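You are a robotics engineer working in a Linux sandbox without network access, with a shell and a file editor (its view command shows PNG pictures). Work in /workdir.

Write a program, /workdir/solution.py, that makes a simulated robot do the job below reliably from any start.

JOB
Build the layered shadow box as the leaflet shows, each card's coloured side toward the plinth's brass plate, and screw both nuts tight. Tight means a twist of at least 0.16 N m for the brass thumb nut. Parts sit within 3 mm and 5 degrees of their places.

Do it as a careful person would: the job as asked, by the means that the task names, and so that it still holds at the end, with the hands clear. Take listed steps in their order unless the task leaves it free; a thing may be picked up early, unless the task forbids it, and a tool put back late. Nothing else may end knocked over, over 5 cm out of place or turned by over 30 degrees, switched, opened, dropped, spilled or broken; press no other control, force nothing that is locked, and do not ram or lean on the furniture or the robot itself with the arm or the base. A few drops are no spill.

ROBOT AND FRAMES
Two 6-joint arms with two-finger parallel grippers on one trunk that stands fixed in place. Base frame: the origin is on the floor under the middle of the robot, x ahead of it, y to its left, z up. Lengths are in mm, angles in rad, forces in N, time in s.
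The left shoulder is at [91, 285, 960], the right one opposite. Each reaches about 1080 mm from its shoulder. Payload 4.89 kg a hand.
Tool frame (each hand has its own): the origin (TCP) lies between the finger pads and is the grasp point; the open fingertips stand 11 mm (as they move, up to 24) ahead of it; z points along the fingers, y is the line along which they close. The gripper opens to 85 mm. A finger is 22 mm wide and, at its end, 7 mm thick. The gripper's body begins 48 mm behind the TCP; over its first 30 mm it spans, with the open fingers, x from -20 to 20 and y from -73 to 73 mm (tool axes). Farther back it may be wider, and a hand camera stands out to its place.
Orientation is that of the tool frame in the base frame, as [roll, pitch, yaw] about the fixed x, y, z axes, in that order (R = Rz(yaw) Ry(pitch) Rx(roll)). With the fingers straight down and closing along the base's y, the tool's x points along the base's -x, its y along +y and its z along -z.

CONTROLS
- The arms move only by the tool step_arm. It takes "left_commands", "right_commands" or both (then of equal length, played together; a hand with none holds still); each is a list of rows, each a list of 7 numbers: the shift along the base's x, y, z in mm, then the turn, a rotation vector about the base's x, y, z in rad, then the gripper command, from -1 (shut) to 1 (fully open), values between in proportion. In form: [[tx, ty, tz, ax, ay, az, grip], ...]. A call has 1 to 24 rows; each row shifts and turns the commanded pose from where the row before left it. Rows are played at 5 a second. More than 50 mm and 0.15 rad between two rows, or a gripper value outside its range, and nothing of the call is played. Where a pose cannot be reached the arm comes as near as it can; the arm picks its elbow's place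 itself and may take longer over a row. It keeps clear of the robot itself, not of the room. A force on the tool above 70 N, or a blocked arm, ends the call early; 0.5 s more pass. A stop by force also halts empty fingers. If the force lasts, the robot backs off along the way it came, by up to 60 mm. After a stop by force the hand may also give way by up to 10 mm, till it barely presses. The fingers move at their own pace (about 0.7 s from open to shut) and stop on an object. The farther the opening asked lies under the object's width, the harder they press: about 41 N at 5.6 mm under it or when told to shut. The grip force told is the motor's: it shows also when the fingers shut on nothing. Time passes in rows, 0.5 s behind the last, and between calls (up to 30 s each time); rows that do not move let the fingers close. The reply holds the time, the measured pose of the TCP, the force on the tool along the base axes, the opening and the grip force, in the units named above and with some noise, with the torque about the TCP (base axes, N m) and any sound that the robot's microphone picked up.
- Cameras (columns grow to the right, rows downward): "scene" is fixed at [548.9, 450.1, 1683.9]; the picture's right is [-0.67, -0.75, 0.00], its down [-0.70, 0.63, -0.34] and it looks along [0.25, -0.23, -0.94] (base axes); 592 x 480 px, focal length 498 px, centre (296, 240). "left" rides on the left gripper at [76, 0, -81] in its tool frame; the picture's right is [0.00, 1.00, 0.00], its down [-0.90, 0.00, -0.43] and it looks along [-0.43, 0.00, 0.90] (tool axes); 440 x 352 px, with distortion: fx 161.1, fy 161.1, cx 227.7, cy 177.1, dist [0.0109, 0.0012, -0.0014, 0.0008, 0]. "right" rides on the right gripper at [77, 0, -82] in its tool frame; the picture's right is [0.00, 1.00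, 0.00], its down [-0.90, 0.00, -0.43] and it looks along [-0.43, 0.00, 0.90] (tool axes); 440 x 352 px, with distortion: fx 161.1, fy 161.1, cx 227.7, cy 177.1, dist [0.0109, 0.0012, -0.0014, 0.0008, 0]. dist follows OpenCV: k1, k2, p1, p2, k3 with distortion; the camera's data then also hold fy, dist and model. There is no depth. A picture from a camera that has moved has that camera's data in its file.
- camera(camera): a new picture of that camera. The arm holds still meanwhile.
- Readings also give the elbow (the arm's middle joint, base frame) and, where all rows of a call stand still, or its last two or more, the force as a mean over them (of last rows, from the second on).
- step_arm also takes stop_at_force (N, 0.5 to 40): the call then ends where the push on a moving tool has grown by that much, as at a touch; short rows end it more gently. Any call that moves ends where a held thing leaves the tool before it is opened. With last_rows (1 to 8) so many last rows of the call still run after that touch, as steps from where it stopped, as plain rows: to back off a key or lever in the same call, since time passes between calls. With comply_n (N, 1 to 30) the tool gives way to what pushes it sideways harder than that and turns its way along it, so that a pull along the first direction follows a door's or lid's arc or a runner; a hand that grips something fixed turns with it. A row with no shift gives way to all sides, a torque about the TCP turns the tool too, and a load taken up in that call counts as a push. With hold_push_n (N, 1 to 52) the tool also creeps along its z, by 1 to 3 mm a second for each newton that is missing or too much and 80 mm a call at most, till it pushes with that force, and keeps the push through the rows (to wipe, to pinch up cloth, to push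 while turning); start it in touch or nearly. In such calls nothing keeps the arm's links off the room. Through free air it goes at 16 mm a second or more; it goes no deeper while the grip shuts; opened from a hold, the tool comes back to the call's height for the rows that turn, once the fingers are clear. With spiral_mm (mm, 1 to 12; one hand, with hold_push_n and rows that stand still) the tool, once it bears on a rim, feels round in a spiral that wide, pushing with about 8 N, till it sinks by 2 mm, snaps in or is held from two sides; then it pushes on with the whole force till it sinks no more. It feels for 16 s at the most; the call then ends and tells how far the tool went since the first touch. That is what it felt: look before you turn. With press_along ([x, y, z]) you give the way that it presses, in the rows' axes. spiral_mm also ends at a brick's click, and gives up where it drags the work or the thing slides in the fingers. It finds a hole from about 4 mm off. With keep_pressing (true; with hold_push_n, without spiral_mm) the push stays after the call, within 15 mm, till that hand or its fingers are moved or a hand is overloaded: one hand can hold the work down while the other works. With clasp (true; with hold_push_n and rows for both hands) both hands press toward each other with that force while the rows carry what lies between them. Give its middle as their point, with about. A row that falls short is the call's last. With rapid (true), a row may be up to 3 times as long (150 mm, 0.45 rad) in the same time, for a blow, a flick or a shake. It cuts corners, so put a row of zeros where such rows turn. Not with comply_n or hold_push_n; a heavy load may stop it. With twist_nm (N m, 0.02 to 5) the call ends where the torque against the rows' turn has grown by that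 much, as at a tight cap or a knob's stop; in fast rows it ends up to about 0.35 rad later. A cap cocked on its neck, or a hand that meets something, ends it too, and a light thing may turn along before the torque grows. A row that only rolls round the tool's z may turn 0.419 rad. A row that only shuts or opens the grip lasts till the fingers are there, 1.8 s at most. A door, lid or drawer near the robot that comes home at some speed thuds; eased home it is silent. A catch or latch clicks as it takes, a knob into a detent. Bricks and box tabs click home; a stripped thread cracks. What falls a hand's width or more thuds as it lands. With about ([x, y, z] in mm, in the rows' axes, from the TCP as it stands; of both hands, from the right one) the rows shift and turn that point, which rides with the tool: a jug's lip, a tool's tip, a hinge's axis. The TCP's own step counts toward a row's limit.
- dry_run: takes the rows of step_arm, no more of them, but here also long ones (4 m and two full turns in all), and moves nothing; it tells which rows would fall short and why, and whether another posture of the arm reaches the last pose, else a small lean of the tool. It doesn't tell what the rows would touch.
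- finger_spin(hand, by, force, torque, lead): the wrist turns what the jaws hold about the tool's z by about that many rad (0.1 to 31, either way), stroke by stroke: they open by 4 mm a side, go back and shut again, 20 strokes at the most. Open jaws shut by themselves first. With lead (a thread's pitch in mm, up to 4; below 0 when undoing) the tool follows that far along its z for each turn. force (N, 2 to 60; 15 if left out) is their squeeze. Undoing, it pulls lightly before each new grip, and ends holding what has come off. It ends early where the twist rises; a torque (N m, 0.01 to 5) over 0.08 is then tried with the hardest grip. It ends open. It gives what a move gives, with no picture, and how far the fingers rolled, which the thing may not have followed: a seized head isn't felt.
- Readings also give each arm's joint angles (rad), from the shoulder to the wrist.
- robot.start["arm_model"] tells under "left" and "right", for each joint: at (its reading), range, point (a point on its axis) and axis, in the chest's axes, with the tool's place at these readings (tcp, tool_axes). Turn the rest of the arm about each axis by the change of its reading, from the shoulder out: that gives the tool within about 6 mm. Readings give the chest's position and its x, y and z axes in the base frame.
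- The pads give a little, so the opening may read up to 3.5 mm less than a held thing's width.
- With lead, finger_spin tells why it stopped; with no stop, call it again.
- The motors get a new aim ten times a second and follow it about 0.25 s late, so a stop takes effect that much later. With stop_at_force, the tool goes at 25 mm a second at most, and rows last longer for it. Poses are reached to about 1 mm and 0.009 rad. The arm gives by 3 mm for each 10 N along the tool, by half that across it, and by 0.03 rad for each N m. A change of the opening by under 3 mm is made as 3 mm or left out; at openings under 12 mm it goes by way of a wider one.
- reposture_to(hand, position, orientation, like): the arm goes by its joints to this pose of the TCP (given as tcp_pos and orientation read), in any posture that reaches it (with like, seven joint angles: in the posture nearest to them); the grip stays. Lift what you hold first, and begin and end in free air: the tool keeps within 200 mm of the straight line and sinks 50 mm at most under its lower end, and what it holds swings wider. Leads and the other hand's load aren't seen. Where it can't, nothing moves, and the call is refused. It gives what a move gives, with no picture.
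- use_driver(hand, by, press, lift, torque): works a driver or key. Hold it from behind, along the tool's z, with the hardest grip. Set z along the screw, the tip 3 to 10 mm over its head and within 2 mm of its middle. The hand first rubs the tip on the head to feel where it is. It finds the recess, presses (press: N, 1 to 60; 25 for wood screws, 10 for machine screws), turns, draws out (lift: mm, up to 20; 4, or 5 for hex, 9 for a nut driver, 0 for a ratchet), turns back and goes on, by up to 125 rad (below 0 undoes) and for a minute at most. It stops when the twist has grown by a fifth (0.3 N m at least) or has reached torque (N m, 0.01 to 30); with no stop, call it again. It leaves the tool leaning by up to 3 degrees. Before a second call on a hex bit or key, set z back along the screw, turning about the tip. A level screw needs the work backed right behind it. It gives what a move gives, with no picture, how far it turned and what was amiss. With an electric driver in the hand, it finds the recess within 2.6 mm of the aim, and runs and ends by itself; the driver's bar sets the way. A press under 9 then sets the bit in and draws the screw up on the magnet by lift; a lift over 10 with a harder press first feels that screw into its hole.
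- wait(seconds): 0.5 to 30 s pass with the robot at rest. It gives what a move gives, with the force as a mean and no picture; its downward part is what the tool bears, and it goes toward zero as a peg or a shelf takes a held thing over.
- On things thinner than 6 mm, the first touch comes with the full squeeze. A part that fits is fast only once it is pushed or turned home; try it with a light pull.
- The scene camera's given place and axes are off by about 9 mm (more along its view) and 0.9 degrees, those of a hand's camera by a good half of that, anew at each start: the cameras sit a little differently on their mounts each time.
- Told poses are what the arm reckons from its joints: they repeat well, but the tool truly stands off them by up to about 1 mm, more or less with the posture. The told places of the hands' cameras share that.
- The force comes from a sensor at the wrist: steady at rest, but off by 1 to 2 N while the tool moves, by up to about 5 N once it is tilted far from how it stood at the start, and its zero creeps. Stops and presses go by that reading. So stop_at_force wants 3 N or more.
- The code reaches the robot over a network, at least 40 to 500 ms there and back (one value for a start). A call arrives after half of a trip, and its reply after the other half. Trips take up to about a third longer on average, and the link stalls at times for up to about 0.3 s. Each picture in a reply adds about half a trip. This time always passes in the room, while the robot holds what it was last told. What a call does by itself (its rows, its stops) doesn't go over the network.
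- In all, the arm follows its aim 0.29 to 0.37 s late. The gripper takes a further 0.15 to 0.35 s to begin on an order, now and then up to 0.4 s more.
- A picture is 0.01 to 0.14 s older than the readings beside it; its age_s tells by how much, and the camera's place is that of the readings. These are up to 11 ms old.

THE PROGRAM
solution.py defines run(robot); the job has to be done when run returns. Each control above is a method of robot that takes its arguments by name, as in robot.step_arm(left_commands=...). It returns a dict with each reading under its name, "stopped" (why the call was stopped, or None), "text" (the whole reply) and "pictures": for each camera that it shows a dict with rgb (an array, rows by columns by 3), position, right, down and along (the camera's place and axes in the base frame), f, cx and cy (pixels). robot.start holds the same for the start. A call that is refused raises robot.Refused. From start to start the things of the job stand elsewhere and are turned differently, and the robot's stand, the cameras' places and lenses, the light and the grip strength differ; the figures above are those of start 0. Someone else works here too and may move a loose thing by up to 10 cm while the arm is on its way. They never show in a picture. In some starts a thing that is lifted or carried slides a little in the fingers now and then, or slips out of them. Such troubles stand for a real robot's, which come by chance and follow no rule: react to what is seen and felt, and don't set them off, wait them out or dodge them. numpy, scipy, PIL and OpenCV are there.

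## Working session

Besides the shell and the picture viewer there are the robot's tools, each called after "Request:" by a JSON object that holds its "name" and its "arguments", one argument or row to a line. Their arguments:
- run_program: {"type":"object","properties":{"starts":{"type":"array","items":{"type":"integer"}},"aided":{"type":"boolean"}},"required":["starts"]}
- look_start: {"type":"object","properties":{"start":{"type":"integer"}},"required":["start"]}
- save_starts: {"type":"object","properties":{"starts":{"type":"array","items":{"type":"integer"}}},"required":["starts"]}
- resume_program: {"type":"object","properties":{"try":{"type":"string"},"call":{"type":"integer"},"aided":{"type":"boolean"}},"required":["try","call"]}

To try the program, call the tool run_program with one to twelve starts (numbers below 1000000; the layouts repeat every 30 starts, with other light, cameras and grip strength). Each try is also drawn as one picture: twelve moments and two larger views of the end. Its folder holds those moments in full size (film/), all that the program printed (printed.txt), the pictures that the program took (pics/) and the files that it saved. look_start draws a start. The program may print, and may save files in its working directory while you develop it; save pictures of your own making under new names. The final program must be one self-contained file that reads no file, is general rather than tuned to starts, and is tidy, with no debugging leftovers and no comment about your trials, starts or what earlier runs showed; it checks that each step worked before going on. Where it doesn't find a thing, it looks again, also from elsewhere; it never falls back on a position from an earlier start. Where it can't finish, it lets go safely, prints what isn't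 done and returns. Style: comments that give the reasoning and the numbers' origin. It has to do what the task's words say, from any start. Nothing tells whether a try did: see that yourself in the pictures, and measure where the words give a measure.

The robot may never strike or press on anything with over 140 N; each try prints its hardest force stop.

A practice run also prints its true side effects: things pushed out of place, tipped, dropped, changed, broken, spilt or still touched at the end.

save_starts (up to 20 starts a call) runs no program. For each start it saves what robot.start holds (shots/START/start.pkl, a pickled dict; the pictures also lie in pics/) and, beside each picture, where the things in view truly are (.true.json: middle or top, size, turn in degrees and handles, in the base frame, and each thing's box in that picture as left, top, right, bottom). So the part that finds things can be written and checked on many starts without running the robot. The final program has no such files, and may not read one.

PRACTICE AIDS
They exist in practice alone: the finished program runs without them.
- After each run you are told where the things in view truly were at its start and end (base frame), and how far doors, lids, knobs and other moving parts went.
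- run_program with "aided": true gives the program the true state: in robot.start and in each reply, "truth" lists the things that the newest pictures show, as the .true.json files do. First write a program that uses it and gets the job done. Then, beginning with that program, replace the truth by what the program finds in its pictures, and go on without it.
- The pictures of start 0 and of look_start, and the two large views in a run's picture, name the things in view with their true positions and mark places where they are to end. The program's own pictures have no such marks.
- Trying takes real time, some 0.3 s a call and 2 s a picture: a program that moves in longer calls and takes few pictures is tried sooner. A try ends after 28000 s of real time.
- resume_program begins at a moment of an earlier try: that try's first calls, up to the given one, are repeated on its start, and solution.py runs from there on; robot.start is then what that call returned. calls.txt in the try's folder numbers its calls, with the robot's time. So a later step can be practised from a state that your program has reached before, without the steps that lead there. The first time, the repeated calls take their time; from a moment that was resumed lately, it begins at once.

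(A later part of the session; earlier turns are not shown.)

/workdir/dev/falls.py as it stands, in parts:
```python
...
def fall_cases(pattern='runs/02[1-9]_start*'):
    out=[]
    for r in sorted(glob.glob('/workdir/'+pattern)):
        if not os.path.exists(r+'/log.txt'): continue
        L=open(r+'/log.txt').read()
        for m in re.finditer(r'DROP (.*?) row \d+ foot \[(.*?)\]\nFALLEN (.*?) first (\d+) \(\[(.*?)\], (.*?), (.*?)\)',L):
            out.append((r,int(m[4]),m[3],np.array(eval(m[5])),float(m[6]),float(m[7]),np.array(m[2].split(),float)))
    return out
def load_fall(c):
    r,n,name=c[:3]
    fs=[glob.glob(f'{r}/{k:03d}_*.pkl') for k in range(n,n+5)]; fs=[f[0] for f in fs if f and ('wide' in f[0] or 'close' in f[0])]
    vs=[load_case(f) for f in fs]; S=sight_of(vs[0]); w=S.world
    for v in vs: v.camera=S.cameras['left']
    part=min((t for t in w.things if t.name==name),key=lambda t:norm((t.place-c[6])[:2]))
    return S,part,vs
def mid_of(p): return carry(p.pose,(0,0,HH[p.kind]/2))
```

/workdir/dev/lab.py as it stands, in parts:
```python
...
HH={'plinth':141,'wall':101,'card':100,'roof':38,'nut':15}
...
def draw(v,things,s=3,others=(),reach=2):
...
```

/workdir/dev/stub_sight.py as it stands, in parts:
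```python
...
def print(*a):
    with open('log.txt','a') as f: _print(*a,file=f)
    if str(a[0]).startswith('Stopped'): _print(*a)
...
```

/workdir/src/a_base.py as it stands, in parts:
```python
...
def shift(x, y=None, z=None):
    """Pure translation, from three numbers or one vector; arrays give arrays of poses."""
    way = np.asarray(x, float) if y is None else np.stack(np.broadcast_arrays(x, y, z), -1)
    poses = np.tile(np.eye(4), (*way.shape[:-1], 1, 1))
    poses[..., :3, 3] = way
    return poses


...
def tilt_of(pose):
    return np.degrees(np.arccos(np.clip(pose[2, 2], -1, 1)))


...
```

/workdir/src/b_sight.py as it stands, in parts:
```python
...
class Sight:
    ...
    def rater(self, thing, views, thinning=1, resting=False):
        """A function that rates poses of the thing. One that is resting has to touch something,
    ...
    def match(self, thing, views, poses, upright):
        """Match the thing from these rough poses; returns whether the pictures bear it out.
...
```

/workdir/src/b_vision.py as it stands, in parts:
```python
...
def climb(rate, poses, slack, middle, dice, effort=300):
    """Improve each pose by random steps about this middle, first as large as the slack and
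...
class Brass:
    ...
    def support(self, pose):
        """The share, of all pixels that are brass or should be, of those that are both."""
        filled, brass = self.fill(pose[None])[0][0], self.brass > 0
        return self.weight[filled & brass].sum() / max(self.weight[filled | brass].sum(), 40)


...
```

```bash
cd /workdir; sed -n 1,330p src/c_job.py
```

```text
# ------------------------------------------------------------------------------- the scene


class World:
    """What is known of the things on the table, and the latest readings."""

    def __init__(self, robot):
        self.robot = robot
        self.readings = robot.start
        self.things = []
        self.built = {}             # parts on the plinth -> their poses in the plinth's frame
        self.left, self.right = Arm(self, "left"), Arm(self, "right")

    def all(self, kind):
        return [thing for thing in self.things if thing.kind == kind]

    def one(self, kind):
        return self.all(kind)[0]

    @property
    def room_wall(self):
        return self.one("table").place[1] + ROOM_WALL if self.all("table") else np.inf

    def family(self, thing):
        """The thing with all that is built on it."""
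        return [thing, *self.built] if thing.kind == "plinth" else [thing]

    def put(self, thing, pose):
        """Note a thing's pose; what is built on the plinth goes with the plinth."""
        thing.pose = pose
        if thing.kind == "plinth":
            for part, seat in self.built.items():
                part.pose = pose @ seat

    @contextlib.contextmanager
    def supposing(self, poses):
        """Plan for a while as if these things had these poses."""
        real = {thing: thing.pose for thing in self.things}
        for thing, pose in poses.items():
            self.put(thing, pose)
        try:
            yield
        finally:
            for thing, pose in real.items():
                thing.pose = pose

    def obstacles(self, arm, *without):
        other = (self.right if arm is self.left else self.left).boxes()
        return Boxes.join([Boxes(other.frames[0], other.half + 15)]
                          + [thing.boxes for thing in self.things if thing not in without])


# ------------------------------------------------------------------------------- grasps

OPEN = {"wall": 38.0, "card": 20.0, "roof": 30.0, "nut": 32.0}
LIFT = {"wall": 40.0, "card": 26.0, "roof": 30.0, "nut": 25.0}     # clears pin or holder


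class Grasps:
    """One way, or an array of ways, to take a part.

    tool: the tool's pose in the part's frame as the part lies.
    hold: the part's pose in the tool's frame once the pads have squared it up.
    """

    def __init__(self, part, tool, hold, penalty):
        self.part, self.tool, self.hold, self.penalty = part, tool, hold, penalty

    def __getitem__(self, index):
        return Grasps(self.part, self.tool[index], self.hold[index], self.penalty[index])

    @property
    def pose(self):
        return self.part.pose @ self.tool

    @property
    def out(self):
        """From the grasp to where the fingers are clear of the part."""
        if self.part.kind == "nut":
            return -30 * self.pose[..., :3, 2]
        return (36 if self.part.kind == "card" else 50) * (self.pose @ self.hold)[..., :3, 2]

    @property
    def lift(self):
        up = Z if self.part.kind == "nut" else unit(self.out)
        return LIFT[self.part.kind] * up


def top_grasps(part, deeper=0):
    """Grasps across the top of a wall, card or roof.

    The pads lie flat on both faces, so the tool may lean within the part's plane. That
    shortens the reach and keeps the forearm off the room's wall. A card also has 4 degrees
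    of play in its holder, and tipping it toward the robot adds reach.
    """
    heading, height, depth, most, offsets, tips = {
        "card": (0, CARD_HEIGHT - 6, 15, 50, range(-45, 46, 15), (0, -3.5, 3.5)),
        "wall": (90, WALL_HEIGHT - 10, 19, 30, (0,), (0,)),
        "roof": (0, CREST_TOP - 12, 11, 20, (0,), (0,))}[part.kind]
    side, lean, offset, tip = np.array(list(itertools.product(
        (0, 180), range(-most, most + 1, 10), offsets, tips)), float).T
    tool = (turn(Z, heading + side) @ shift(offset, 0, height) @ turn(Y, lean) @ DOWN
            @ shift(0, 0, depth + deeper - fingertip(GRIP_WIDTH[part.kind])))
    return Grasps(part, turn(X, tip) @ tool, inv(tool),
                  0.12 * abs(lean) + 0.1 * abs(offset) + abs(tip))


def nut_grasps(nut, heading, lean=0.0, tip=0.0, aside=0.0, depth=6.5):
    """Grasps across a nut's head.

    The tool leans from the nut's axis about the closing line, and the closing line is tipped
    out of the head's plane, which the squeeze makes good by tipping the nut. The head's
    middle lies `depth` inside the fingertips and `aside` of the pads' middle.
    """
    head = shift(0, 0, NUT_HEAD) @ turn(Z, heading)
    tool = turn(Y, lean) @ DOWN @ shift(-aside, 0, depth - fingertip(GRIP_WIDTH["nut"]))
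    penalty = 0.05 * abs(lean) + 0.2 * abs(tip) + 0.2 * abs(aside) + 0.5 * abs(depth - 6.5)
    return Grasps(nut, head @ turn(X, tip) @ tool, inv(head @ tool), penalty + 0 * heading)


# ------------------------------------------------------------------------------- the job

# How high over its seat a part first meets a rod or a groove, and where it waits to be looked
# at: high enough for a part that has slid by 10 mm in the fingers.
MOUTH = {"wall": ROD_TOP - PLINTH_TOP, "card": WALL_HEIGHT, "roof": 20.0, "nut": 12.0}
HOVER = {kind: height + (9 if kind == "nut" else 16) for kind, height in MOUTH.items()}


def wall_seat(end):
    return shift(end * WALL_X, 0, PLINTH_TOP) @ turn(Z, 90 + 90 * end)


def card_seat(layer):
    return shift(0, GROOVE_PITCH * (3 - layer), PLINTH_TOP)


def nut_seat(end):
    return shift(end * ROD_X, 0, PLINTH_TOP + WALL_HEIGHT + ROOF_THICKNESS)


ROOF_SEAT = shift(0, 0, PLINTH_TOP + WALL_HEIGHT)
NUT_BITE = 6.0      # how high over the roof a nut takes the thread, whose pitch is 1 mm
TWIST = 0.22        # N m: the 0.16 asked for, with a reserve for the wrist sensor's error
PARK, REST = shift(480, -250, 1050) @ DOWN, shift(600, 300, 1080) @ DOWN    # right and left hand


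def both(one, other):
    """Joint merit of two stages: a fault in either outweighs any ease."""
    faults = np.minimum(one, 0) + np.minimum(other, 0)
    return np.where(faults < 0, faults, one + other)


class Job:
    def __init__(self, robot):
        self.world = World(robot)
        self.arm, self.helper = self.world.left, self.world.right
        self.sight = Sight(self.world)
        self.seats = {}             # parts -> their poses in the plinth's frame
        self.taken_from = {}        # parts -> where they last rested
        self.turns = collections.Counter()      # nuts -> their turns on the rods

    @property
    def plinth(self):
        return self.world.one("plinth")

    # -- choosing

    def rate(self, stages, part):
        """Merit of each of several ways to handle the part, given as arrays of tool poses to
        pass. It is below zero for a way that touches something or is out of reach, and the
        lower the worse, so that a search can climb out."""
        spare = np.min([self.arm.spare(poses) for poses in stages], axis=0)
        gap = np.full(len(spare), -30.0)
        fixed = self.world.obstacles(self.arm, part)
        near = np.flatnonzero(spare > -30)
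        for k in range(0, len(near), 200):
            some = near[k:k + 200]
            gap[some] = np.min([self.arm.boxes(poses[some], OPEN[part.kind]).gap(fixed, 10.0)
                                for poses in stages], axis=0)
        fault = np.minimum(gap - 1.0, 0) + 0.5 * np.minimum(spare, 0)
        ease = 30 + 2 * np.minimum(gap, 3) + 0.5 * gap + 0.35 * np.minimum(spare, 25)
        return np.where(fault < 0, fault, ease)

    def rate_taking(self, grasps):
        poses = grasps.pose
        merit = self.rate([poses, shift(grasps.out) @ poses, shift(grasps.lift) @ poses],
                          grasps.part)
        return np.where(merit > 0, merit - grasps.penalty, merit)

    def choose_top_grasp(self, part, seats):
        """The best (merit, grasp, seat) for moving a wall, card or roof to one of the seats."""
        grasps = top_grasps(part)
        taking = self.rate_taking(grasps)
        options = []
        for seat in seats:
            over = shift(HOVER[part.kind] * Z) @ self.plinth.pose @ seat @ inv(grasps.hold)
            merit = both(taking, self.rate([over], part))
            options.append((merit.max(), grasps[np.argmax(merit)], seat))
        return max(options, key=first)

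    def choose_nut_grasp(self, nut, rests):
        """The best (merit, grasp, rest) for moving a nut to one of the resting poses.

        In a tight place the free grasps are few, so they are found by drawing grasps at
        random, again and again around the best so far.
        """
        low, high = np.array([(0, -170, -15, -6, 2), (360, 170, 15, 6, 7.5)], float)
        dice = np.random.default_rng(0)
        numbers = dice.uniform(low, high, (3000, 5))
        for spread in (0.06, 0.04, 0.025, 0.015, 0.01, 0.0):
            grasps = nut_grasps(nut, *numbers.T)
            taking = self.rate_taking(grasps)
            grasps, numbers, taking = (a[np.argsort(-taking)[:150]] for a in (grasps, numbers, taking))
            setting = np.array([self.rate([shift(up * Z) @ rest @ inv(grasps.hold) for up in (1, 30)], nut)
                                for rest in rests])
            merit = both(taking, setting.max(0))
            best = np.argmax(merit)
            elite = numbers[np.argsort(-merit)[:25]]
            around = np.repeat(elite, 16, axis=0)
            around += spread * (high - low) * dice.normal(size=around.shape) * (1, 1, 3, 3, 3)
            around[:, 0] %= 360
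            numbers = np.vstack([elite, np.clip(around, low, high)])
        return merit[best], grasps[best], rests[np.argmax(setting[:, best])]

    # -- taking and setting down

    def grip(self, grasp):
        """Look again from close by, and grip the part."""
        part, arm = grasp.part, self.arm
        arm.travel(shift(grasp.out) @ grasp.pose, OPEN[part.kind])
        if not self.sight.confirm(part):
            raise Trouble(f"the {part.name} is not where it was")
        arm.settle(shift(grasp.out) @ grasp.pose, fingertip(GRIP_WIDTH[part.kind]) * Z)
        if arm.feel(-grasp.out, 6):
            raise Trouble(f"the fingers met something on their way to the {part.name}")
        arm.grip(0.0)
        if abs(arm.opening - GRIP_WIDTH[part.kind]) > 2:
            raise Trouble(f"the fingers closed to {arm.opening:.1f} mm on the {part.name}")
        self.taken_from[part] = part.pose
        arm.load, arm.hold, arm.first_hold = part, grasp.hold, grasp.hold

    def take(self, grasp):
        self.grip(grasp)
        self.arm.follow([shift(grasp.lift) @ self.arm.pose], step=10.0)

    def hover(self, seat):
        """Bring the load over its seat, and correct by what the cameras show of both."""
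        arm = self.arm

        def goal():
            return shift(HOVER[arm.load.kind] * Z) @ self.plinth.pose @ seat @ inv(arm.hold)

        for look in range(4):
            arm.travel(goal())
            if not self.sight.check_load() and look == 0:
                self.sight.find_again(self.plinth)
                continue
            way, spin = between(arm.pose, goal())
            if norm(way * (1, 1, 0.25)) < 3 and norm(spin) < 1.5:
                arm.settle(goal(), arm.hold[:3, 3])
                return
        raise Trouble(f"the {arm.load.name} does not come to rest over its place")

    def off_seat(self, part, seat):
        """The way from the seat to the part."""
        return part.place - (self.plinth.pose @ seat)[:3, 3]

    def thread(self, seat, height, enough, force, speed):
        """Lower the load down its rod to this height over its seat. If it stops short of
        `enough`, press lightly and circle until its hole finds the rod."""
        arm, load = self.arm, self.arm.load
        for _ in range(4):
            arm.feel((height - self.off_seat(load, seat)[2]) * Z, force, speed)
            if self.off_seat(load, seat)[2] < enough:
                # The circling may have dragged the plinth along.
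                self.world.put(self.plinth, shift(self.off_seat(load, seat) * (1, 1, 0)) @ self.plinth.pose)
                return
            arm.play(arm.rows() * 3, hold_push_n=6, spiral_mm=4 if load.kind == "wall" else 3,
                     press_along=[0, 0, -1])
        raise Trouble(f"the {load.name} does not go onto its rod")

    def back_off(self, distance=35.0):
        """Draw the hand away: straight up, or by the way that leaves more room."""
        arm, pose = self.arm, self.arm.pose
        behind, home = -pose[:3, 2], unit((Posture(1, pose[None]).shoulder - pose[:3, 3]) * (1, 1, 0))
        ways = distance * unit(np.array([Z] if arm.load else [Z, Z + behind, behind, Z + 0.4 * home]))
        fixed = self.world.obstacles(arm, arm.load)
        merit = []
        for way in ways:
            poses = sweep(pose, shift(way) @ pose, 5.0)[1:]
            room = np.minimum(arm.boxes(poses).gap(fixed, 3.0), arm.spare(poses) + 3)
            merit.append(room.mean() - 0.1 * len(merit))
        arm.follow([shift(ways[np.argmax(merit)]) @ pose], step=15.0)

    def press_home(self, part):
        """Push the part down with the shut fingertips, and feel whether it is in its seat.
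        A wall is pushed beside its rod. No part is let go more than 20 mm over its seat."""
        arm, grasps, seat = self.arm, top_grasps(part), self.seats[part]
        self.world.built[part], part.pose = seat, self.plinth.pose @ seat
        top = carry(part.pose, {"wall": (-3, 22, WALL_HEIGHT), "card": (0, 0, CARD_HEIGHT),
                                "roof": (0, 0, CREST_TOP)}[part.kind])
        poses = np.array([frame(top, pose[:3, 2], pose[:3, 0]) for pose in grasps.pose])
        corners = shift(11 * np.sign(poses[:, 2, 0].round(1)), 0, -fingertip(0))    # the lower one touches
        poses = poses @ corners
        best = np.argmax(self.rate([shift(up * Z) @ poses for up in (8, 28)], part) - 3 * grasps.penalty)
        arm.travel(shift(28 * Z) @ poses[best], 0.0)
        arm.feel(-34 * Z, 7, speed=8.0)
        height = (arm.pose @ inv(corners[best]))[2, 3] - top[2]
        if abs(height) > 2.5:
            del self.world.built[part]
            part.pose = shift(max(height, 0) * Z) @ part.pose
        self.back_off()
        return part in self.world.built

    # -- mishaps

    def attempt(self, step, part):
        """Do a step with a part until it works; after a mishap get clear and find the part again."""
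        guesses = []
        for _ in range(8):
            try:
                if guesses:
                    self.recover(part, guesses)
                    guesses = []
                return step(part)
            except Trouble as trouble:
                print(f"Trying again, because {trouble}.")
                guesses = self.landings(part) if isinstance(trouble, Slipped) else guesses or [part.pose]
```

```bash
cd /workdir; sed -n 331,640p src/c_job.py
```

```text
        raise GiveUp(f"eight attempts with the {part.name} have failed")

    def landings(self, part):
        """Where a part may be that has just slipped: back where it was, in its seat, or below."""
        seats = [self.plinth.pose @ self.seats[part]] if part in self.seats else []
        near = [pose for pose in [self.taken_from[part], *seats] if norm((pose[:3, 3] - part.place)[:2]) < 15]
        return near or [shift((self.world.one("board").place[2] - part.place[2]) * Z) @ part.pose]

    def at_seat(self, part):
        return part in self.seats and norm(self.off_seat(part, self.seats[part]) * (1, 1, 0.2)) < 4

    def recover(self, part, guesses):
        arm, world = self.arm, self.world
        if arm.load:
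            self.back_off(15.0)
            return
        arm.grip(max(arm.opening, OPEN[part.kind] if part.kind != "card" else 14.0))
        self.back_off()
        if part in world.built:
            self.sight.find_again(self.plinth)
            return
        part.pose = guesses[-1]
        if not (self.at_seat(part) and part.kind != "nut"
                and np.isfinite(self.sight.height_over_seat(part, self.seats[part]))):
            world.built.pop(part, None)
            self.helper.travel(PARK)
            self.sight.find_again(part, *guesses)
        if self.at_seat(part) and part.kind != "nut":
            self.press_home(part)

    # -- walls, cards and roof

    def fit(self, part):
        """Take a wall, a card or the roof to its seat."""
        arm = self.arm
        if part in self.world.built:        # it has slipped right into its seat
            return
        if arm.load is None:
            seats = [self.seats[part]] + [self.seats[part] @ turn(Z, 180)] * (part.kind == "roof")
            merit, grasp, self.seats[part] = self.choose_top_grasp(part, seats)
            if merit < 0:
                raise GiveUp(f"the {part.name} cannot be reached")
            self.take(grasp)
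        seat = self.seats[part]
        self.hover(seat)
        if part.kind == "wall":
            # One that stops lower than 20 mm has slid in the fingers or stands on its dowels,
            # and drops home when it is let go.
            self.thread(seat, 1.0, 20.0, 8, 25.0)
        elif part.kind == "roof":
            # Slowly, and not quite down: landing flat on both walls gives a hard knock.
            self.thread(seat, 3.0, 13.0, 5, 6.0)
        else:
            self.lower_card(seat)
        arm.release(OPEN[part.kind] if part.kind != "card" else 14.0)
        part.pose = self.plinth.pose @ seat
        self.back_off()
        # Close to the camera, things look up to 2 mm higher than they are.
        if self.sight.height_over_seat(part, seat) > 2 and not self.press_home(part):
            raise Trouble(f"the {part.name} does not sit in its place")

    def lower_card(self, seat):
        """The fingers do not fit between two cards, so they stop 3 mm over the walls' tops and
        the card slides the last bit down its grooves."""
        arm, over = self.arm, self.arm.pose
        tips = carry(over, [(x, 0, fingertip(0)) for x in (-11, 11)])
        room = tips[:, 2].min() - (self.plinth.pose @ ROOF_SEAT)[2, 3] - 3
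        arm.feel(-room * Z, 6)
        if over[2, 3] - arm.pose[2, 3] < room - 1.5:
            arm.follow([over], step=10.0)
            raise Trouble(f"the {arm.load.name} does not go into its grooves")

    # -- the plinth

    def within_reach(self, pose, reserve):
        """Whether all that is left can be fitted to a plinth in this pose, with this reserve."""
        parts = [part for part in self.seats if part not in self.world.built and part.kind != "nut"
                 and self.rate_taking(top_grasps(part)).max() > 0]
        with self.world.supposing({self.plinth: shift(reserve * X) @ pose}):
            return all(self.choose_top_grasp(part, [self.seats[part]])[0] > 0 for part in parts)

    def better_plinth_pose(self):
        """Where the plinth should stand, or None if it stands well enough.

        It has to face roughly toward or away from the robot, for the right hand to see the
        cards go in, and the grooves at its back must be within reach.
        """
        board = self.world.one("board").pose
        now = inv(board) @ self.plinth.pose
        askew = (yaw_of(now) + 90 + 180) % 360 - 180
        if min(abs(askew), 180 - abs(askew)) < 25 and self.within_reach(self.plinth.pose, 3):
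            return None
        for x in np.arange(min(now[0, 3], 80), -40, -5):
            pose = board @ shift(x, 0, 0) @ turn(Z, -90 if abs(askew) < 120 else 90)
            if self.within_reach(pose, 14):     # a dragged plinth lags and springs back by up to 10 mm
                return pose
        raise GiveUp("there is no place for the plinth within reach")

    def plinth_way(self, goal):
        """Plinth poses to the goal: slide to where there is most room, turn, slide on."""
        start, world = self.plinth.pose, self.world
        fixed = Boxes.join([thing.boxes for thing in world.things if thing not in world.built
                            and thing.kind in ("holder", "pin", "card", "wall", "leaflet")])
        ways = []
        for x, y in itertools.product(range(-36, 25, 6), (-6, 0, 6)):
            arrive, leave = start.copy(), shift(x, y, 0) @ goal
            arrive[:3, 3] = leave[:3, 3]
            stops = [start, arrive, leave, goal] if norm(between(start, goal)[1]) > 10 else [start, goal]
            way = np.concatenate([sweep(a, b, 25.0)[1:] for a, b in zip(stops, stops[1:])])
            boxes = SOLIDS["plinth"].at(way)
            # Nudging the loose roof does no harm, as it is looked for again before it is taken.
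            room = boxes.gap(fixed, 6.0).min() + 0.3 * boxes.gap(world.one("roof").boxes, 4.0).min()
            ways.append((room - 0.01 * np.hypot(x, y), way))
        return max(ways, key=first)[1]

    def drag_plinth(self, wall):
        """Slide the plinth to a better place; the wall on its rod and pegs is the handle."""
        arm = self.arm
        for _ in range(4):
            goal = self.better_plinth_pose()
            if goal is None:
                return
            way = self.plinth_way(goal) @ self.world.built[wall]
            grasps = top_grasps(wall, deeper=15)
            reach = np.min([arm.spare(pose @ grasps.tool) for pose in way], axis=0)
            merit = both(self.rate_taking(grasps), np.minimum(reach, 25))
            if merit.max() < 0:
                break
            self.grip(grasps[np.argmax(merit)])
            poses = [arm.pose, *(way @ inv(arm.hold))]
            rows = [row for a, b in zip(poses, poses[1:]) for row in arm.rows(*between(a, b), 6.0, 3.0)]
            arm.play(rows + arm.rows() * 2, stop_at_force=30)
            dragged = arm.pose @ arm.hold @ inv(self.world.built[wall])
            self.world.put(self.plinth, shift(*dragged[:2, 3], goal[2, 3]) @ turn(Z, yaw_of(dragged)))
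            arm.release(OPEN["wall"])
            self.back_off(60.0)
            self.sight.find_again(self.plinth)
        if self.better_plinth_pose() is not None:
            raise GiveUp("the plinth cannot be brought within reach")

    # -- the nuts

    def spin_grasp(self, nut):
        """The best (merit, grasp) along the nut's axis, as turning it needs."""
        grasps = nut_grasps(nut, np.arange(0.0, 360, 10))
        merit = self.rate_taking(grasps) - Posture(1, grasps.pose).roll / 90
        return merit.max(), grasps[np.argmax(merit)]

    def free_spot(self, nut):
        """An open place on the board from which the nut is easy to take."""
        board = self.world.one("board")
        grid = np.array([(x, y) for x in range(-140, 1, 20) for y in range(-220, 221, 20)])
        spots = np.array([board.pose @ shift(x, y, 0) for x, y in grid])
        fixed = self.world.obstacles(self.arm, nut, board, self.world.one("table"))
        room = Boxes.of((-12, 12, -12, 12, 0, 120)).at(spots).gap(fixed, 70.0)
        reach = self.arm.spare(shift(30 * Z) @ spots @ DOWN)
        merit = room + 2 * np.minimum(room, 35) + np.minimum(reach, 40) - 0.1 * norm(grid - (-110, 0), axis=1)
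        return spots[np.argmax(merit)]

    def plan_staging(self, nut):
        """The best (merit, grasp, rest) for moving a nut to the open, upright if possible.

        If the fingers can only get at its underside, it is first laid on its side with its
        top toward the robot, so that the next grasp can stand it up.
        """
        spot = self.free_spot(nut)
        plan = self.choose_nut_grasp(nut, spot @ turn(Z, np.arange(0, 360, 60)))
        if plan[0] < 0 and tilt_of(nut.pose) > 60:
            rolled = turn(Y, -90) @ turn(Z, np.arange(0, 360, 20)) @ shift(-NUT_HEAD * Z)
            plan = self.choose_nut_grasp(nut, spot @ shift(12 * Z) @ rolled)
        return plan

    def stage_nut(self, nut):
        """Move a nut that lies askew or in a tight place to the open."""
        merit, grasp, rest = self.plan_staging(nut)
        if merit < 0:
            raise GiveUp("a nut lies where the fingers cannot get at it")
        self.take(grasp)
        self.arm.travel(shift(25 * Z) @ rest @ inv(grasp.hold))
        self.arm.feel(-24 * Z, 4, speed=15.0)
        self.arm.release(OPEN["nut"] + 4)
        nut.pose = rest
        self.back_off()
        self.sight.find_again(nut)

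    def rescue_nuts(self):
        """Fetch the nuts that can be taken now but that the finished box would shut in."""
        finished = {part: self.plinth.pose @ seat for part, seat in self.seats.items() if part.kind != "nut"}
        for nut in self.world.all("nut"):
            with self.world.supposing(finished):
                later = self.plan_staging(nut)[0]
            if later < 80 and self.plan_staging(nut)[0] > max(later + 4, 70):
                self.attempt(self.stage_nut, nut)

    def spin(self, direction, **options):
        """Turn the nut on its rod of pitch 1 until the robot tells why it stopped; returns
        that and the turns made. One call makes about three turns."""
        turns = 0.0
        for _ in range(4):
            reply = self.world.robot.finger_spin(hand="left", by=31 * direction, lead=direction, **options)
            turns += abs(reply["fingers rolled"]) / (2 * np.pi)
            stopped = self.arm.take(reply)
            if stopped:
                break
        return str(stopped), turns

    def put_on_rod(self, nut):
        arm = self.arm
        if arm.load is None:
            for _ in range(4):
                merit, grasp = self.spin_grasp(nut)
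                if merit > 35 and tilt_of(nut.pose) < 8:        # 35 leaves about 2 mm of room
                    break
                self.stage_nut(nut)
            else:
                raise Trouble("the nut does not come to stand upright")
            self.take(grasp)
        # The nut is round, so the tool may come to the rod with any roll.
        seat = inv(self.plinth.pose) @ shift((self.plinth.pose @ self.seats[nut])[:3, 3])
        self.seats[nut] = seat @ inv(frame(np.zeros(3), Z, (inv(arm.hold) @ inv(DOWN))[:3, 0]))
        self.hover(self.seats[nut])
        self.thread(self.seats[nut], 3.5, NUT_BITE + 2.5, 3, 6.0)
        self.turns[nut] = 0.0

    def fit_nut(self, nut):
        arm = self.arm
        if arm.load is None and self.at_seat(nut):      # an earlier attempt has left it on its rod
            nut.pose = shift(max(NUT_BITE - self.turns[nut], 0) * Z) @ self.plinth.pose @ self.seats[nut]
            self.grip(self.spin_grasp(nut)[1])
        else:
            self.put_on_rod(nut)
        arm.load = None
        stopped, turns = self.spin(1, force=15, torque=TWIST)
        self.turns[nut] += turns
        arm.asked = OPEN["nut"]
        if "torque asked for" not in stopped or arm.opening < GRIP_WIDTH["nut"]:
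            raise Trouble("the nut has not come tight")
        if self.turns[nut] < NUT_BITE - 1.5:
            self.spin(-1, force=30)
            arm.grip(0.0)
            arm.load = nut
            raise Trouble("the nut jammed before it was down")
        self.world.built[nut], nut.pose = self.seats[nut], self.plinth.pose @ self.seats[nut]
        self.back_off()

    # -- all of it

    def build(self):
        world, sight = self.world, self.sight
        self.helper.travel(PARK)
        sight.survey()
        shoulder = Posture(1, DOWN[None]).shoulder
        ends = sorted((1, -1), key=lambda e: norm((self.plinth.pose @ wall_seat(e))[:3, 3] - shoulder))
        walls = sorted(world.all("wall"), key=lambda wall: wall.place[0])
        cards = sorted(world.all("card"), key=lambda card: LAYERS.index(card.name))
        self.seats = {**{wall: wall_seat(end) for wall, end in zip(walls, ends)},
                      **{card: card_seat(layer) for layer, card in enumerate(cards)},
                      world.one("roof"): ROOF_SEAT}
        self.rescue_nuts()
        self.attempt(self.fit, walls[0])
        self.attempt(self.drag_plinth, walls[0])
        self.attempt(self.fit, walls[1])
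        sight.calibrate_right()
        for card in cards:
            self.attempt(self.fit, card)
        self.helper.travel(PARK)
        sight.find_nuts([], 12)
        self.rescue_nuts()
        self.attempt(self.fit, world.one("roof"))
        self.helper.travel(PARK)
        sight.find_nuts([], 12)
        for nut, end in zip(world.all("nut"), ends):
            self.seats[nut] = nut_seat(end)
            self.attempt(self.fit_nut, nut)
        if len(world.all("nut")) < 2:
            raise GiveUp("a nut is nowhere to be seen")

    def withdraw(self):
        """Set down what the hand still holds, and take both hands clear of the work."""
        arm = self.arm
        with contextlib.suppress(Trouble):
            if arm.load:
                arm.travel(shift(LIFT[arm.load.kind] * Z) @ self.taken_from[arm.load] @ inv(arm.hold))
        with contextlib.suppress(Trouble):
            if arm.load:
                arm.feel(-150 * Z, 4)
                arm.release(OPEN[arm.load.kind])
                self.back_off()
        for hand, pose in ((self.helper, PARK), (arm, REST)):
            with contextlib.suppress(Trouble):
                hand.travel(pose)


def run(robot):
    job = Job(robot)
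    try:
        job.build()
    except (GiveUp, Trouble, robot.Refused) as reason:
        left = collections.Counter(("wall", "wall", *LAYERS, "roof", "nut", "nut"))
        left.subtract(part.name for part in job.world.built)
        print(f"Stopped, because {reason}. Not fitted: {', '.join(left.elements())}.")
    else:
        print("The shadow box is built and both nuts are tight.")
    job.withdraw()
```

```bash
cd /workdir; cat /tmp/f1.py; cat dev/falls.py; cat dev/lab.py; cat dev/drop.py dev/collect.py; cat dev/spy.py
```

```text
exec(open('/workdir/dev/falls.py').read())
ims=[]
for c in fall_cases():
    S,p,vs=load_fall(c); t=time.time()
    ok=S.match(p,vs[:2],np.array([p.pose,*S.rough_poses(p,vs[:2],False)]),False); e1=mid_of(p)-c[3]; s1=S.support([p],vs[:2])
    ok2=S.match(p,vs[2:],p.pose[None],False) if len(vs)>2 else None
    print(c[0][-11:],c[1],c[2],len(vs),'|',ok,e1.round(0),round(s1,2),'|',ok2,(mid_of(p)-c[3]).round(0),'tilt',round(tilt_of(p.pose)),c[5],round(S.support([p],vs[2:]),2),round(time.time()-t))
    v=vs[min(2,len(vs)-1)]; im=draw(v,[p],1,[x for x in S.world.things if x is not p]); ims.append(im)
while len(ims)%4: ims.append(0*ims[0])
cv2.imwrite('/tmp/v.png',np.vstack([np.hstack(ims[i:i+4]) for i in range(0,len(ims),4)]))
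"""fallen-part cases: (run, first picture, name, truth)"""
exec(open('/workdir/dev/lab.py').read())
import re
def fall_cases(pattern='runs/02[1-9]_start*'):
    out=[]
    for r in sorted(glob.glob('/workdir/'+pattern)):
        if not os.path.exists(r+'/log.txt'): continue
        L=open(r+'/log.txt').read()
        for m in re.finditer(r'DROP (.*?) row \d+ foot \[(.*?)\]\nFALLEN (.*?) first (\d+) \(\[(.*?)\], (.*?), (.*?)\)',L):
            out.append((r,int(m[4]),m[3],np.array(eval(m[5])),float(m[6]),float(m[7]),np.array(m[2].split(),float)))
    return out
def load_fall(c):
    r,n,name=c[:3]
    fs=[glob.glob(f'{r}/{k:03d}_*.pkl') for k in range(n,n+5)]; fs=[f[0] for f in fs if f and ('wide' in f[0] or 'close' in f[0])]
    vs=[load_case(f) for f in fs]; S=sight_of(vs[0]); w=S.world
    for v in vs: v.camera=S.cameras['left']
    part=min((t for t in w.things if t.name==name),key=lambda t:norm((t.place-c[6])[:2]))
    return S,part,vs
def mid_of(p): return carry(p.pose,(0,0,HH[p.kind]/2))
"""offline lab: loads the sources and saved pictures with truth"""
import sys,glob,pickle,time,os,numpy as np,cv2
sys.path.insert(0,'/workdir/dev')
from mont import mont
np.set_printoptions(precision=2,suppress=True,linewidth=200)
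for _f in ('a_base','b_vision','b_sight','c_job'): exec(compile(open(f'/workdir/src/{_f}.py').read(),_f,'exec'))
if not hasattr(Thing,'outline'): Thing.outline=property(lambda s:OUTLINES[s.name])
NAMES={'yellow':'yellow card','pink':'pink card','purple':'purple card','blue':'blue card','green':'green card','black':'black card','pane':'clear pane'}
HH={'plinth':141,'wall':101,'card':100,'roof':38,'nut':15}
def t_kind(t):
    n=t['name']
    for k in ('plinth','wall','roof','nut'):
        if k in n: return k,k
    for k in NAMES:
        if k in n: return 'card',NAMES[k]
    return None,None
def t_pose(t):
    k,_=t_kind(t); h=HH[k]; R=turn(Z,t['yaw']); c=np.array(t['centre'],float)
    if k=='nut' and t['tilt']>3: R=turn(X,-t['tilt']) if t['tilt']>80 and c[1]>515 else turn(Y,-t['tilt'])
    P=shift(c)@R@shift(0,0,-h/2)
    for z in (749,740,769,870,878):
        if t['tilt']<=3 and abs(P[2,3]-z)<1.1: P[2,3]=z
    return P
def tool_pose(st,h):
    P=shift(st[h+'_tcp_pos']); P[:3,:3]=Rotation.from_euler('xyz',st[h+'_orientation']).as_matrix(); return P
def blinds_of(st):
    return Boxes.join([gripper_boxes(st[h+'_opening']).at(tool_pose(st,h)) for h in('left','right')])
def load_view(f,cams):
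    d=pickle.load(open(f,'rb')); c,p=list(d['pictures'].items())[0]
    v=View(p,cams.setdefault(c,Camera()),blinds_of(d['state'])); v.d=d; v.name=f.split('/')[-1][:-4]; return v
RUNS=sorted(glob.glob("/workdir/runs/01[01]_start*"))
def true_things(views):
    T={}
    for v in views:
        for t in v.d['truth']:
            k,n=t_kind(t)
            if k and not any(x.name==n and norm(x.place-t_pose(t)[:3,3])<8 for x in T.values()): T[len(T)]=Thing(n,k,t_pose(t))
    T=list(T.values()); y=[t for t in T if 'yellow' in t.name][0]; B=shift(y.place[0],y.place[1]-182,749)
    T+=[Thing('board','board',B)]+[Thing('holder','holder',B@shift(x,yy,0)@turn(Z,-90)) for x,yy in((-70,182),(0,182),(70,182),(140,182),(5,-182),(72,-182),(140,-182))]
    return T+[Thing('table','table',B@shift(0,0,-9)),Thing('leaflet','leaflet',B@shift(188.5,0,-9)@turn(Y,-60))]
def draw(v,things,s=3,others=(),reach=2):
    im=cv2.resize((v.light**(1/2.2)*255).astype(np.uint8)[...,::-1],None,fx=s,fy=s,interpolation=cv2.INTER_CUBIC).copy()
    for t in things:
        e=v.edges(OUTLINES[t.name],t.pose[None],Boxes.join([o.boxes for o in (*things,*others) if o is not t])); seen=e.seen
        if not len(seen): continue
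        o,c=v.offsets(e,reach)
        for p,oo,cc in zip(v.project(seen),o,c):
            cv2.circle(im,tuple(np.round(((p+.5)*s-.5)*4).astype(int).tolist()),4,(0,255,0) if abs(oo)<.6 and cc>.1 else (0,0,255),-1,cv2.LINE_AA,2)
    return im
def twist_of(P): return np.r_[P[:3,3],Rotation.from_matrix(P[:3,:3]).as_rotvec(degrees=True)]
class Replay:
    """stands in for the robot: hands out the saved pictures in order"""
    def __init__(s,files): s.files=list(files); s.start=None
    def camera(s,camera):
        d=pickle.load(open(s.files.pop(0),'rb')); s.world.readings=d['state']; s.d=d; return d
def replay_sight(files):
    rb=Replay(files); w=World(rb); rb.world=w; S=Sight(w); w.left.travel=lambda *a:None; return S
def err(x,T,up=None):
    c=[t for t in T if t.name==x.name]
    if not c: return None
    up=up or (0,0,{'card':100,'nut':10}.get(x.kind,0)); t=min(c,key=lambda t:norm(t.place-x.place))
    sp=between(t.pose,x.pose)[1]
    if x.kind=='nut': sp=np.degrees(np.cross(t.pose[:3,2],x.pose[:3,2]))+(t.pose[:3,2]@x.pose[:3,2]<0)*180
    elif x.kind in('roof','holder') or 'pane' in x.name: sp=min((between(t.pose,x.pose@h)[1] for h in HALF_TURNS[::3]),key=norm)
    return np.r_[carry(x.pose,up)-carry(t.pose,up),sp]
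def load_case(f):
    """a view of a spied run with the cameras and things as they were"""
    d=pickle.load(open(f,'rb')); c,p=list(d['pictures'].items())[0]; cam=Camera(); cam.pose,cam.white=d['cameras'][c]
    v=View(p,cam,blinds_of(d['state'])); v.d=d; v.name=f.split('/')[-1][:-4]; return v
def sight_of(v):
    S=replay_sight([]); w=S.world; d=v.d; w.readings=d['state']; w.things=[Thing(*t) for t in d['things']]; w.built={w.things[i]:s for i,s in d['built'].items()}
    for k,(p,wh) in d['cameras'].items(): S.cameras[k].pose,S.cameras[k].white=p,wh
    return S
def truth_things(v): return [Thing(t_kind(t)[1],t_kind(t)[0],t_pose(t)) for t in v.d['truth'] if t_kind(t)[0]]
def crop(v,point,half=24,s=5):
    p=v.project(carry(inv(v.pose),point)); M=np.array([[s,0,s*(half-p[0])],[0,s,s*(half-p[1])]],float)
    return (cv2.warpAffine(v.light,M,(2*half*s,2*half*s),flags=cv2.INTER_CUBIC).clip(0,1)**(1/2.2)*255).astype(np.uint8)[...,::-1].copy()

# ---- development only: lets parts fall at a random moment of the carry, to practise the recovery
_dice = np.random.default_rng(int(time.time() * 1000) % 2 ** 31)
_armed = [None]
_play = Arm.play
def play(self, rows, **options):
    if _armed[0] is not None and self.load is _armed[0] and len(rows) > 6 and not options and self.hand == 'left':
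        _armed[0] = None
        k = int(_dice.integers(1, len(rows) - 1)); self.asked = GRIP_WIDTH[self.load.kind] + 9
        rows = [list(r) for r in rows[:k + 2]]
        for r in rows[k - 1:]: r[6] = self.asked / 42.5 - 1
        load, self.load = self.load, None
        _play(self, rows + self.rows() * 2); load.pose = self.pose @ self.hold
        log('DROP', load.name, 'row', k, 'foot', load.place)
        raise Slipped(f'the {load.name} was dropped')
    return _play(self, rows, **options)
Arm.play = play
_take_part = Job.take
def _take2(self, grasp):
    _take_part(self, grasp)
    if WANT(grasp.part): _armed[0] = grasp.part
Job.take = _take2

_mode = 'wall' if _dice.random() < 0.2 else 'card'
_drops = []
def WANT(part):
    p = {'wall': 1.0 if _mode == 'wall' else 0, 'card': 0.7 if part.name in ('yellow card', 'clear pane') else 0.4}.get(part.kind, 0)
    return part not in _drops and _dice.random() < p
Sight.find_nuts = lambda *a: None
Job.drag_plinth = lambda *a: None
def attempt(self, step, part):
    if part.kind == 'roof' or (_mode == 'wall' and part.kind == 'card'): raise GiveUp('collected')
    for _ in range(3):
        try: return step(part)
        except Slipped: break
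        except Trouble: self.recover(part, [part.pose])
    _drops.append(part); w = self.world; S = self.sight
    guess = self.landings(part)[-1]; self.arm.grip(20.); self.back_off(); part.pose = guess
    self.helper.travel(PARK)
    b = w.one('board').pose
    def wide(y): return S.look_from(aim(carry(b, (-120, y, 380)), carry(b, (30, y * 1.2, 20)), -X))
    y = float(np.clip(carry(inv(b), guess[:3, 3])[1], -130, 130))
    views = [wide(y - 70), wide(y + 70)]
    t = min((t for t in _truth if _tname(t) == part.name), key=lambda t: norm(t['centre'] - guess[:3, 3]) - 500 * (t['tilt'] > 5), default=None)
    log('FALLEN', part.name, 'first', _count[0] - 2, t and (t['centre'], t['yaw'], t['tilt']))
    if t:
        c = np.array(t['centre'], float)
        part.pose = shift(c) @ turn(Z, t['yaw']) @ turn(X, t['tilt']) @ shift(0, 0, -50)
        pts = c + np.random.default_rng(0).uniform(-1, 1, (40, 3)) * (45, 45, 2) + (0, 0, 8)
        def close():
            for _ in range(3): views.extend(S.look_at(pts, S.blinds(part), 230, views[2:]))
        close()
        if t['tilt'] < 5 and self.at_seat(part): w.built[part] = self.seats[part]
    else: part.pose = shift(0, 0, -500) @ part.pose
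Job.attempt = attempt


# ---- development only: logging and picture saving
import pickle, time
_print = print
def log(*a):
    with open('log.txt', 'a') as f: _print(*a, file=f)
def print(*a):
    log('PRINT', *a); _print(*a)
np.set_printoptions(precision=1, suppress=True, linewidth=200)
_NAMES = {'yellow':'yellow card','pink':'pink card','purple':'purple card','blue':'blue card','green':'green card','black':'black card','pane':'clear pane'}
def _tname(t):
    for k in ('plinth','wall','roof','nut'):
        if k in t['name']: return k
    for k in _NAMES:
        if k in t['name']: return _NAMES[k]
_truth = []
def _vs(th):
    h = {'plinth':141,'wall':101,'card':100,'roof':38,'nut':15}.get(th.kind, 0); mid = carry(th.pose, (0, 0, h / 2))
    s = f"{th.name} {mid} yaw {yaw_of(th.pose):.1f} tilt {tilt_of(th.pose):.1f}"
    c = [t for t in _truth if _tname(t) == th.name]
    if c:
        t = min(c, key=lambda t: norm(t['centre'] - mid)); s += f" | err {mid - t['centre']} yaw {t['yaw']} tilt {t['tilt']}"
    return s
_look = Sight.look
_count = [0]
def look(self, hand='left'):
    import inspect
    _S[0] = self
    w = self.world; rb = w.robot; tag = [f.function for f in inspect.stack()[1:7] if f.function not in ('look_from', 'look_at', 'wrapped', '<listcomp>', '<lambda>')][0]
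    class R:
        def camera(s, camera):
            s.r = rb.camera(camera=camera); return s.r
    w.robot = R()
    try: v = _look(self, hand); r = w.robot.r
    finally: w.robot = rb
    d = dict(r); d['state'] = {k: x for k, x in w.readings.items() if k not in ('pictures', 'text', 'truth')}
    d['things'] = [(t.name, t.kind, t.pose.copy()) for t in w.things]; d['load'] = w.things.index(w.left.load) if w.left.load else None; d['hold'] = w.left.hold
    d['built'] = {w.things.index(t): s for t, s in w.built.items()}; d['cameras'] = {k: (c.pose, c.white) for k, c in self.cameras.items()}
    pickle.dump(d, open(f'{_count[0]:03d}_{tag}_{hand}.pkl', 'wb')); v.number = _count[0]; _count[0] += 1
    _truth[:] = r.get('truth', [])
    return v
Sight.look = look
def _wrap(cls, name, before=False):
    f = getattr(cls, name, None)
    if f is None: return
    def wrapped(self, *a, **k):
        w = self.world; t0 = time.time(); out = 'raised'
        th = next((x for x in a if isinstance(x, Thing)), None) or next((x.part for x in a if isinstance(x, Grasps)), None) or w.left.load
        try:
            out = f(self, *a, **k); return out
        finally:
            o = round(out, 1) if isinstance(out, float) else (out[0][-22:], round(out[1], 1)) if isinstance(out, tuple) else out if isinstance(out, (bool, np.bool_, str)) else ''
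            log(f"t={w.readings['t']:.0f} #{_count[0]-1} {name} {o} {_vs(th) if th else ''} sup {getattr(self,'last',0):.2f} {np.round(np.hstack(self.__dict__.pop('dbg')),2).tolist() if 'dbg' in self.__dict__ else ''} ({time.time()-t0:.0f}s)")
    setattr(cls, name, wrapped)
_support = Sight.support
_bs = Brass.support
def bs(self, pose):
    _S[0].last = _bs(self, pose); return _S[0].last
Brass.support = bs
_S = [None]
def support(self, things, views):
    s = _support(self, things, views); self.last = max(s, getattr(self, 'last', 0)) if _in_refit[0] else s; return s
_in_refit = [False]
_refit = Sight.refit
def refit(self, *a, **k):
    self.last = 0; _in_refit[0] = True
    try: return _refit(self, *a, **k)
    finally: _in_refit[0] = False
Sight.refit = refit
Sight.support = support
for _n in ('match', 'calibrate', 'confirm', 'check_load', 'height_over_seat', 'find_again', 'calibrate_right'): _wrap(Sight, _n)
for _n in ('thread', 'stage_nut', 'press_home', 'spin'): _wrap(Job, _n)
_take = Arm.take
_seen = {}
def take(self, reply):
    if 'first touch' in reply.get('text', ''): log('   spiral', reply['text'][:0], np.array(reply[self.hand + '_tcp_pos']))
    if reply.get('stopped') and 'torque asked' not in reply['stopped']: log(f"   t={reply['t']} stopped: {reply['stopped'][:90]} tcp {np.array(reply[self.hand + '_tcp_pos'])}")
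    return _take(self, reply)
Arm.take = take

def _guard(f):
    def run(robot):
        try: f(robot)
        except Exception as e:
            import traceback; log(traceback.format_exc()); _print('CRASH', repr(e)[:100])
    return run
run = _guard(run)
```

```bash
cd /workdir; time python /tmp/f1.py
```

```text
/021_start0 34 green card 5 | False [-44. -69.  33.] 0.05 | False [-44. -69.  33.] tilt 0 90.0 0.05 8
021_start10 19 pink card 5 | True [0. 1. 0.] 0.62 | True [-1.  1.  0.] tilt 33 34.0 0.55 8
021_start12 14 yellow card 5 | False [ -52.  189. -132.] 0.43 | True [ -62.  185. -121.] tilt 83 42.0 0.35 6
021_start14 14 yellow card 5 | True [-0. -1. -0.] 0.7 | True [-0. -0. -0.] tilt 9 9.0 0.65 6
021_start14 20 pink card 5 | False [-33. 182.  -6.] 0.34 | False [-33. 182.  -6.] tilt 95 100.0 0.24 7
021_start19 7 wall 5 | True [ 0.  1. -0.] 0.49 | True [-0.  1. -0.] tilt 77 77.0 0.55 6
/021_start2 14 yellow card 5 | False [ -67.  191. -135.] 0.39 | True [ -70.  190. -131.] tilt 96 29.0 0.37 6
/021_start2 20 pink card 5 | False [ -60.  189. -140.] 0.36 | True [ -58.  188. -143.] tilt 92 30.0 0.34 7
021_start20 19 pink card 5 | False [-152.  182.  -44.] 0.38 | False [-152.  175.  -42.] tilt 82 46.0 0.36 7
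/021_start5 14 yellow card 5 | False [  5. 147. -38.] 0.35 | False [  5. 147. -38.] tilt 87 0.0 0.17 6
/021_start5 20 pink card 5 | True [ 0.  1. -2.] 0.63 | True [ 0.  1. -1.] tilt 3 4.0 0.5 7
/021_start8 14 yellow card 5 | True [ -33.  180. -110.] 0.33 | False [ -33.  180. -110.] tilt 92 90.0 0.11 6
real	1m21.173s
user	1m54.636s
sys	0m0.208s
```

View /tmp/v.png

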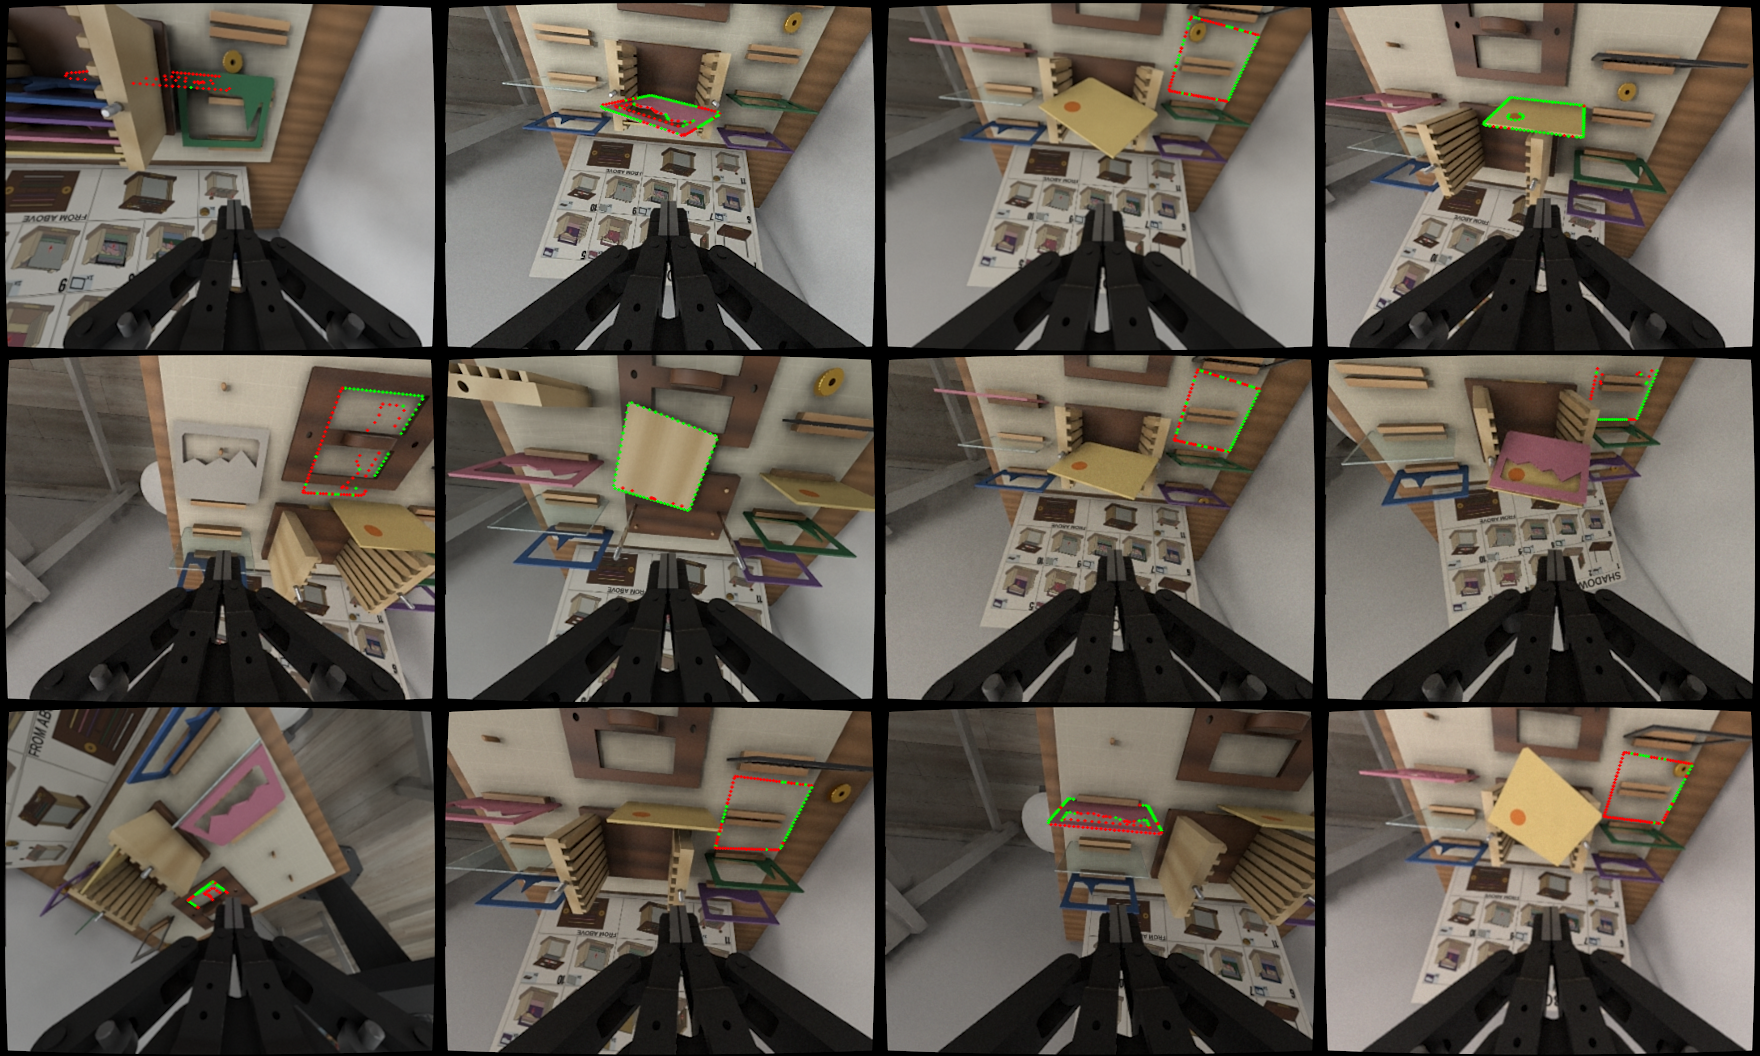

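```bash
cd /workdir; cat > /tmp/f2.py <<'EOF'
exec(open('/workdir/dev/falls.py').read())
out={}
ims=[]
for c in fall_cases():
    S,p,vs=load_fall(c); t=time.time()
    R=Rotation.random(6000,random_state=1).as_matrix(); P=shift(np.tile(c[3],(6000,1))); P[:,:3,:3]=R; P=P@shift(0,0,-HH[p.kind]/2)
    tl=np.degrees(np.arccos(P[:,2,2].clip(-1,1))); P=P[abs(tl-c[5])<12]
    rate=S.rater(p,vs,3); m=rate(P,5.); P=P[np.argsort(-m)[:20]]
    P=climb(rate,P,np.array([2,2,2,6,6,6.]),p.middle,S.dice,600)
    S.match(p,vs,P[:3],False)
    out[c[0],c[1]]=p.pose
    print(c[0][-11:],c[1],c[2],(mid_of(p)-c[3]).round(0),round(tilt_of(p.pose)),c[5],round(S.support([p],vs),2),round(time.time()-t))
    ims.append(draw(vs[0],[p],1,[x for x in S.world.things if x is not p]))
pickle.dump(out,open('/workdir/dev/fall_truth.pkl','wb'))
while len(ims)%4: ims.append(0*ims[0])
cv2.imwrite('/tmp/v.png',np.vstack([np.hstack(ims[i:i+4]) for i in range(0,len(ims),4)]))
EOF
python /tmp/f2.py
```

```text
/021_start0 34 green card [-0.  0.  1.] 91 90.0 0.46 7
021_start10 19 pink card [ 0.  1. -0.] 33 34.0 0.59 6
021_start12 14 yellow card [-0.  2. -0.] 40 42.0 0.52 5
021_start14 14 yellow card [-0. -0. -0.] 9 9.0 0.66 5
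021_start14 20 pink card [65. 32. 40.] 0 100.0 0.06 6
021_start19 7 wall [-0.  1. -1.] 103 77.0 0.56 5
/021_start2 14 yellow card [-1. -0. -0.] 29 29.0 0.57 5
/021_start2 20 pink card [-0. -2.  1.] 29 30.0 0.57 6
021_start20 19 pink card [-2.  0. -0.] 46 46.0 0.44 6
/021_start5 14 yellow card [-0.  1.  0.] 0 0.0 0.61 5
/021_start5 20 pink card [-0.  1. -0.] 2 4.0 0.53 6
/021_start8 14 yellow card [-0.  1.  1.] 91 90.0 0.43 5
```

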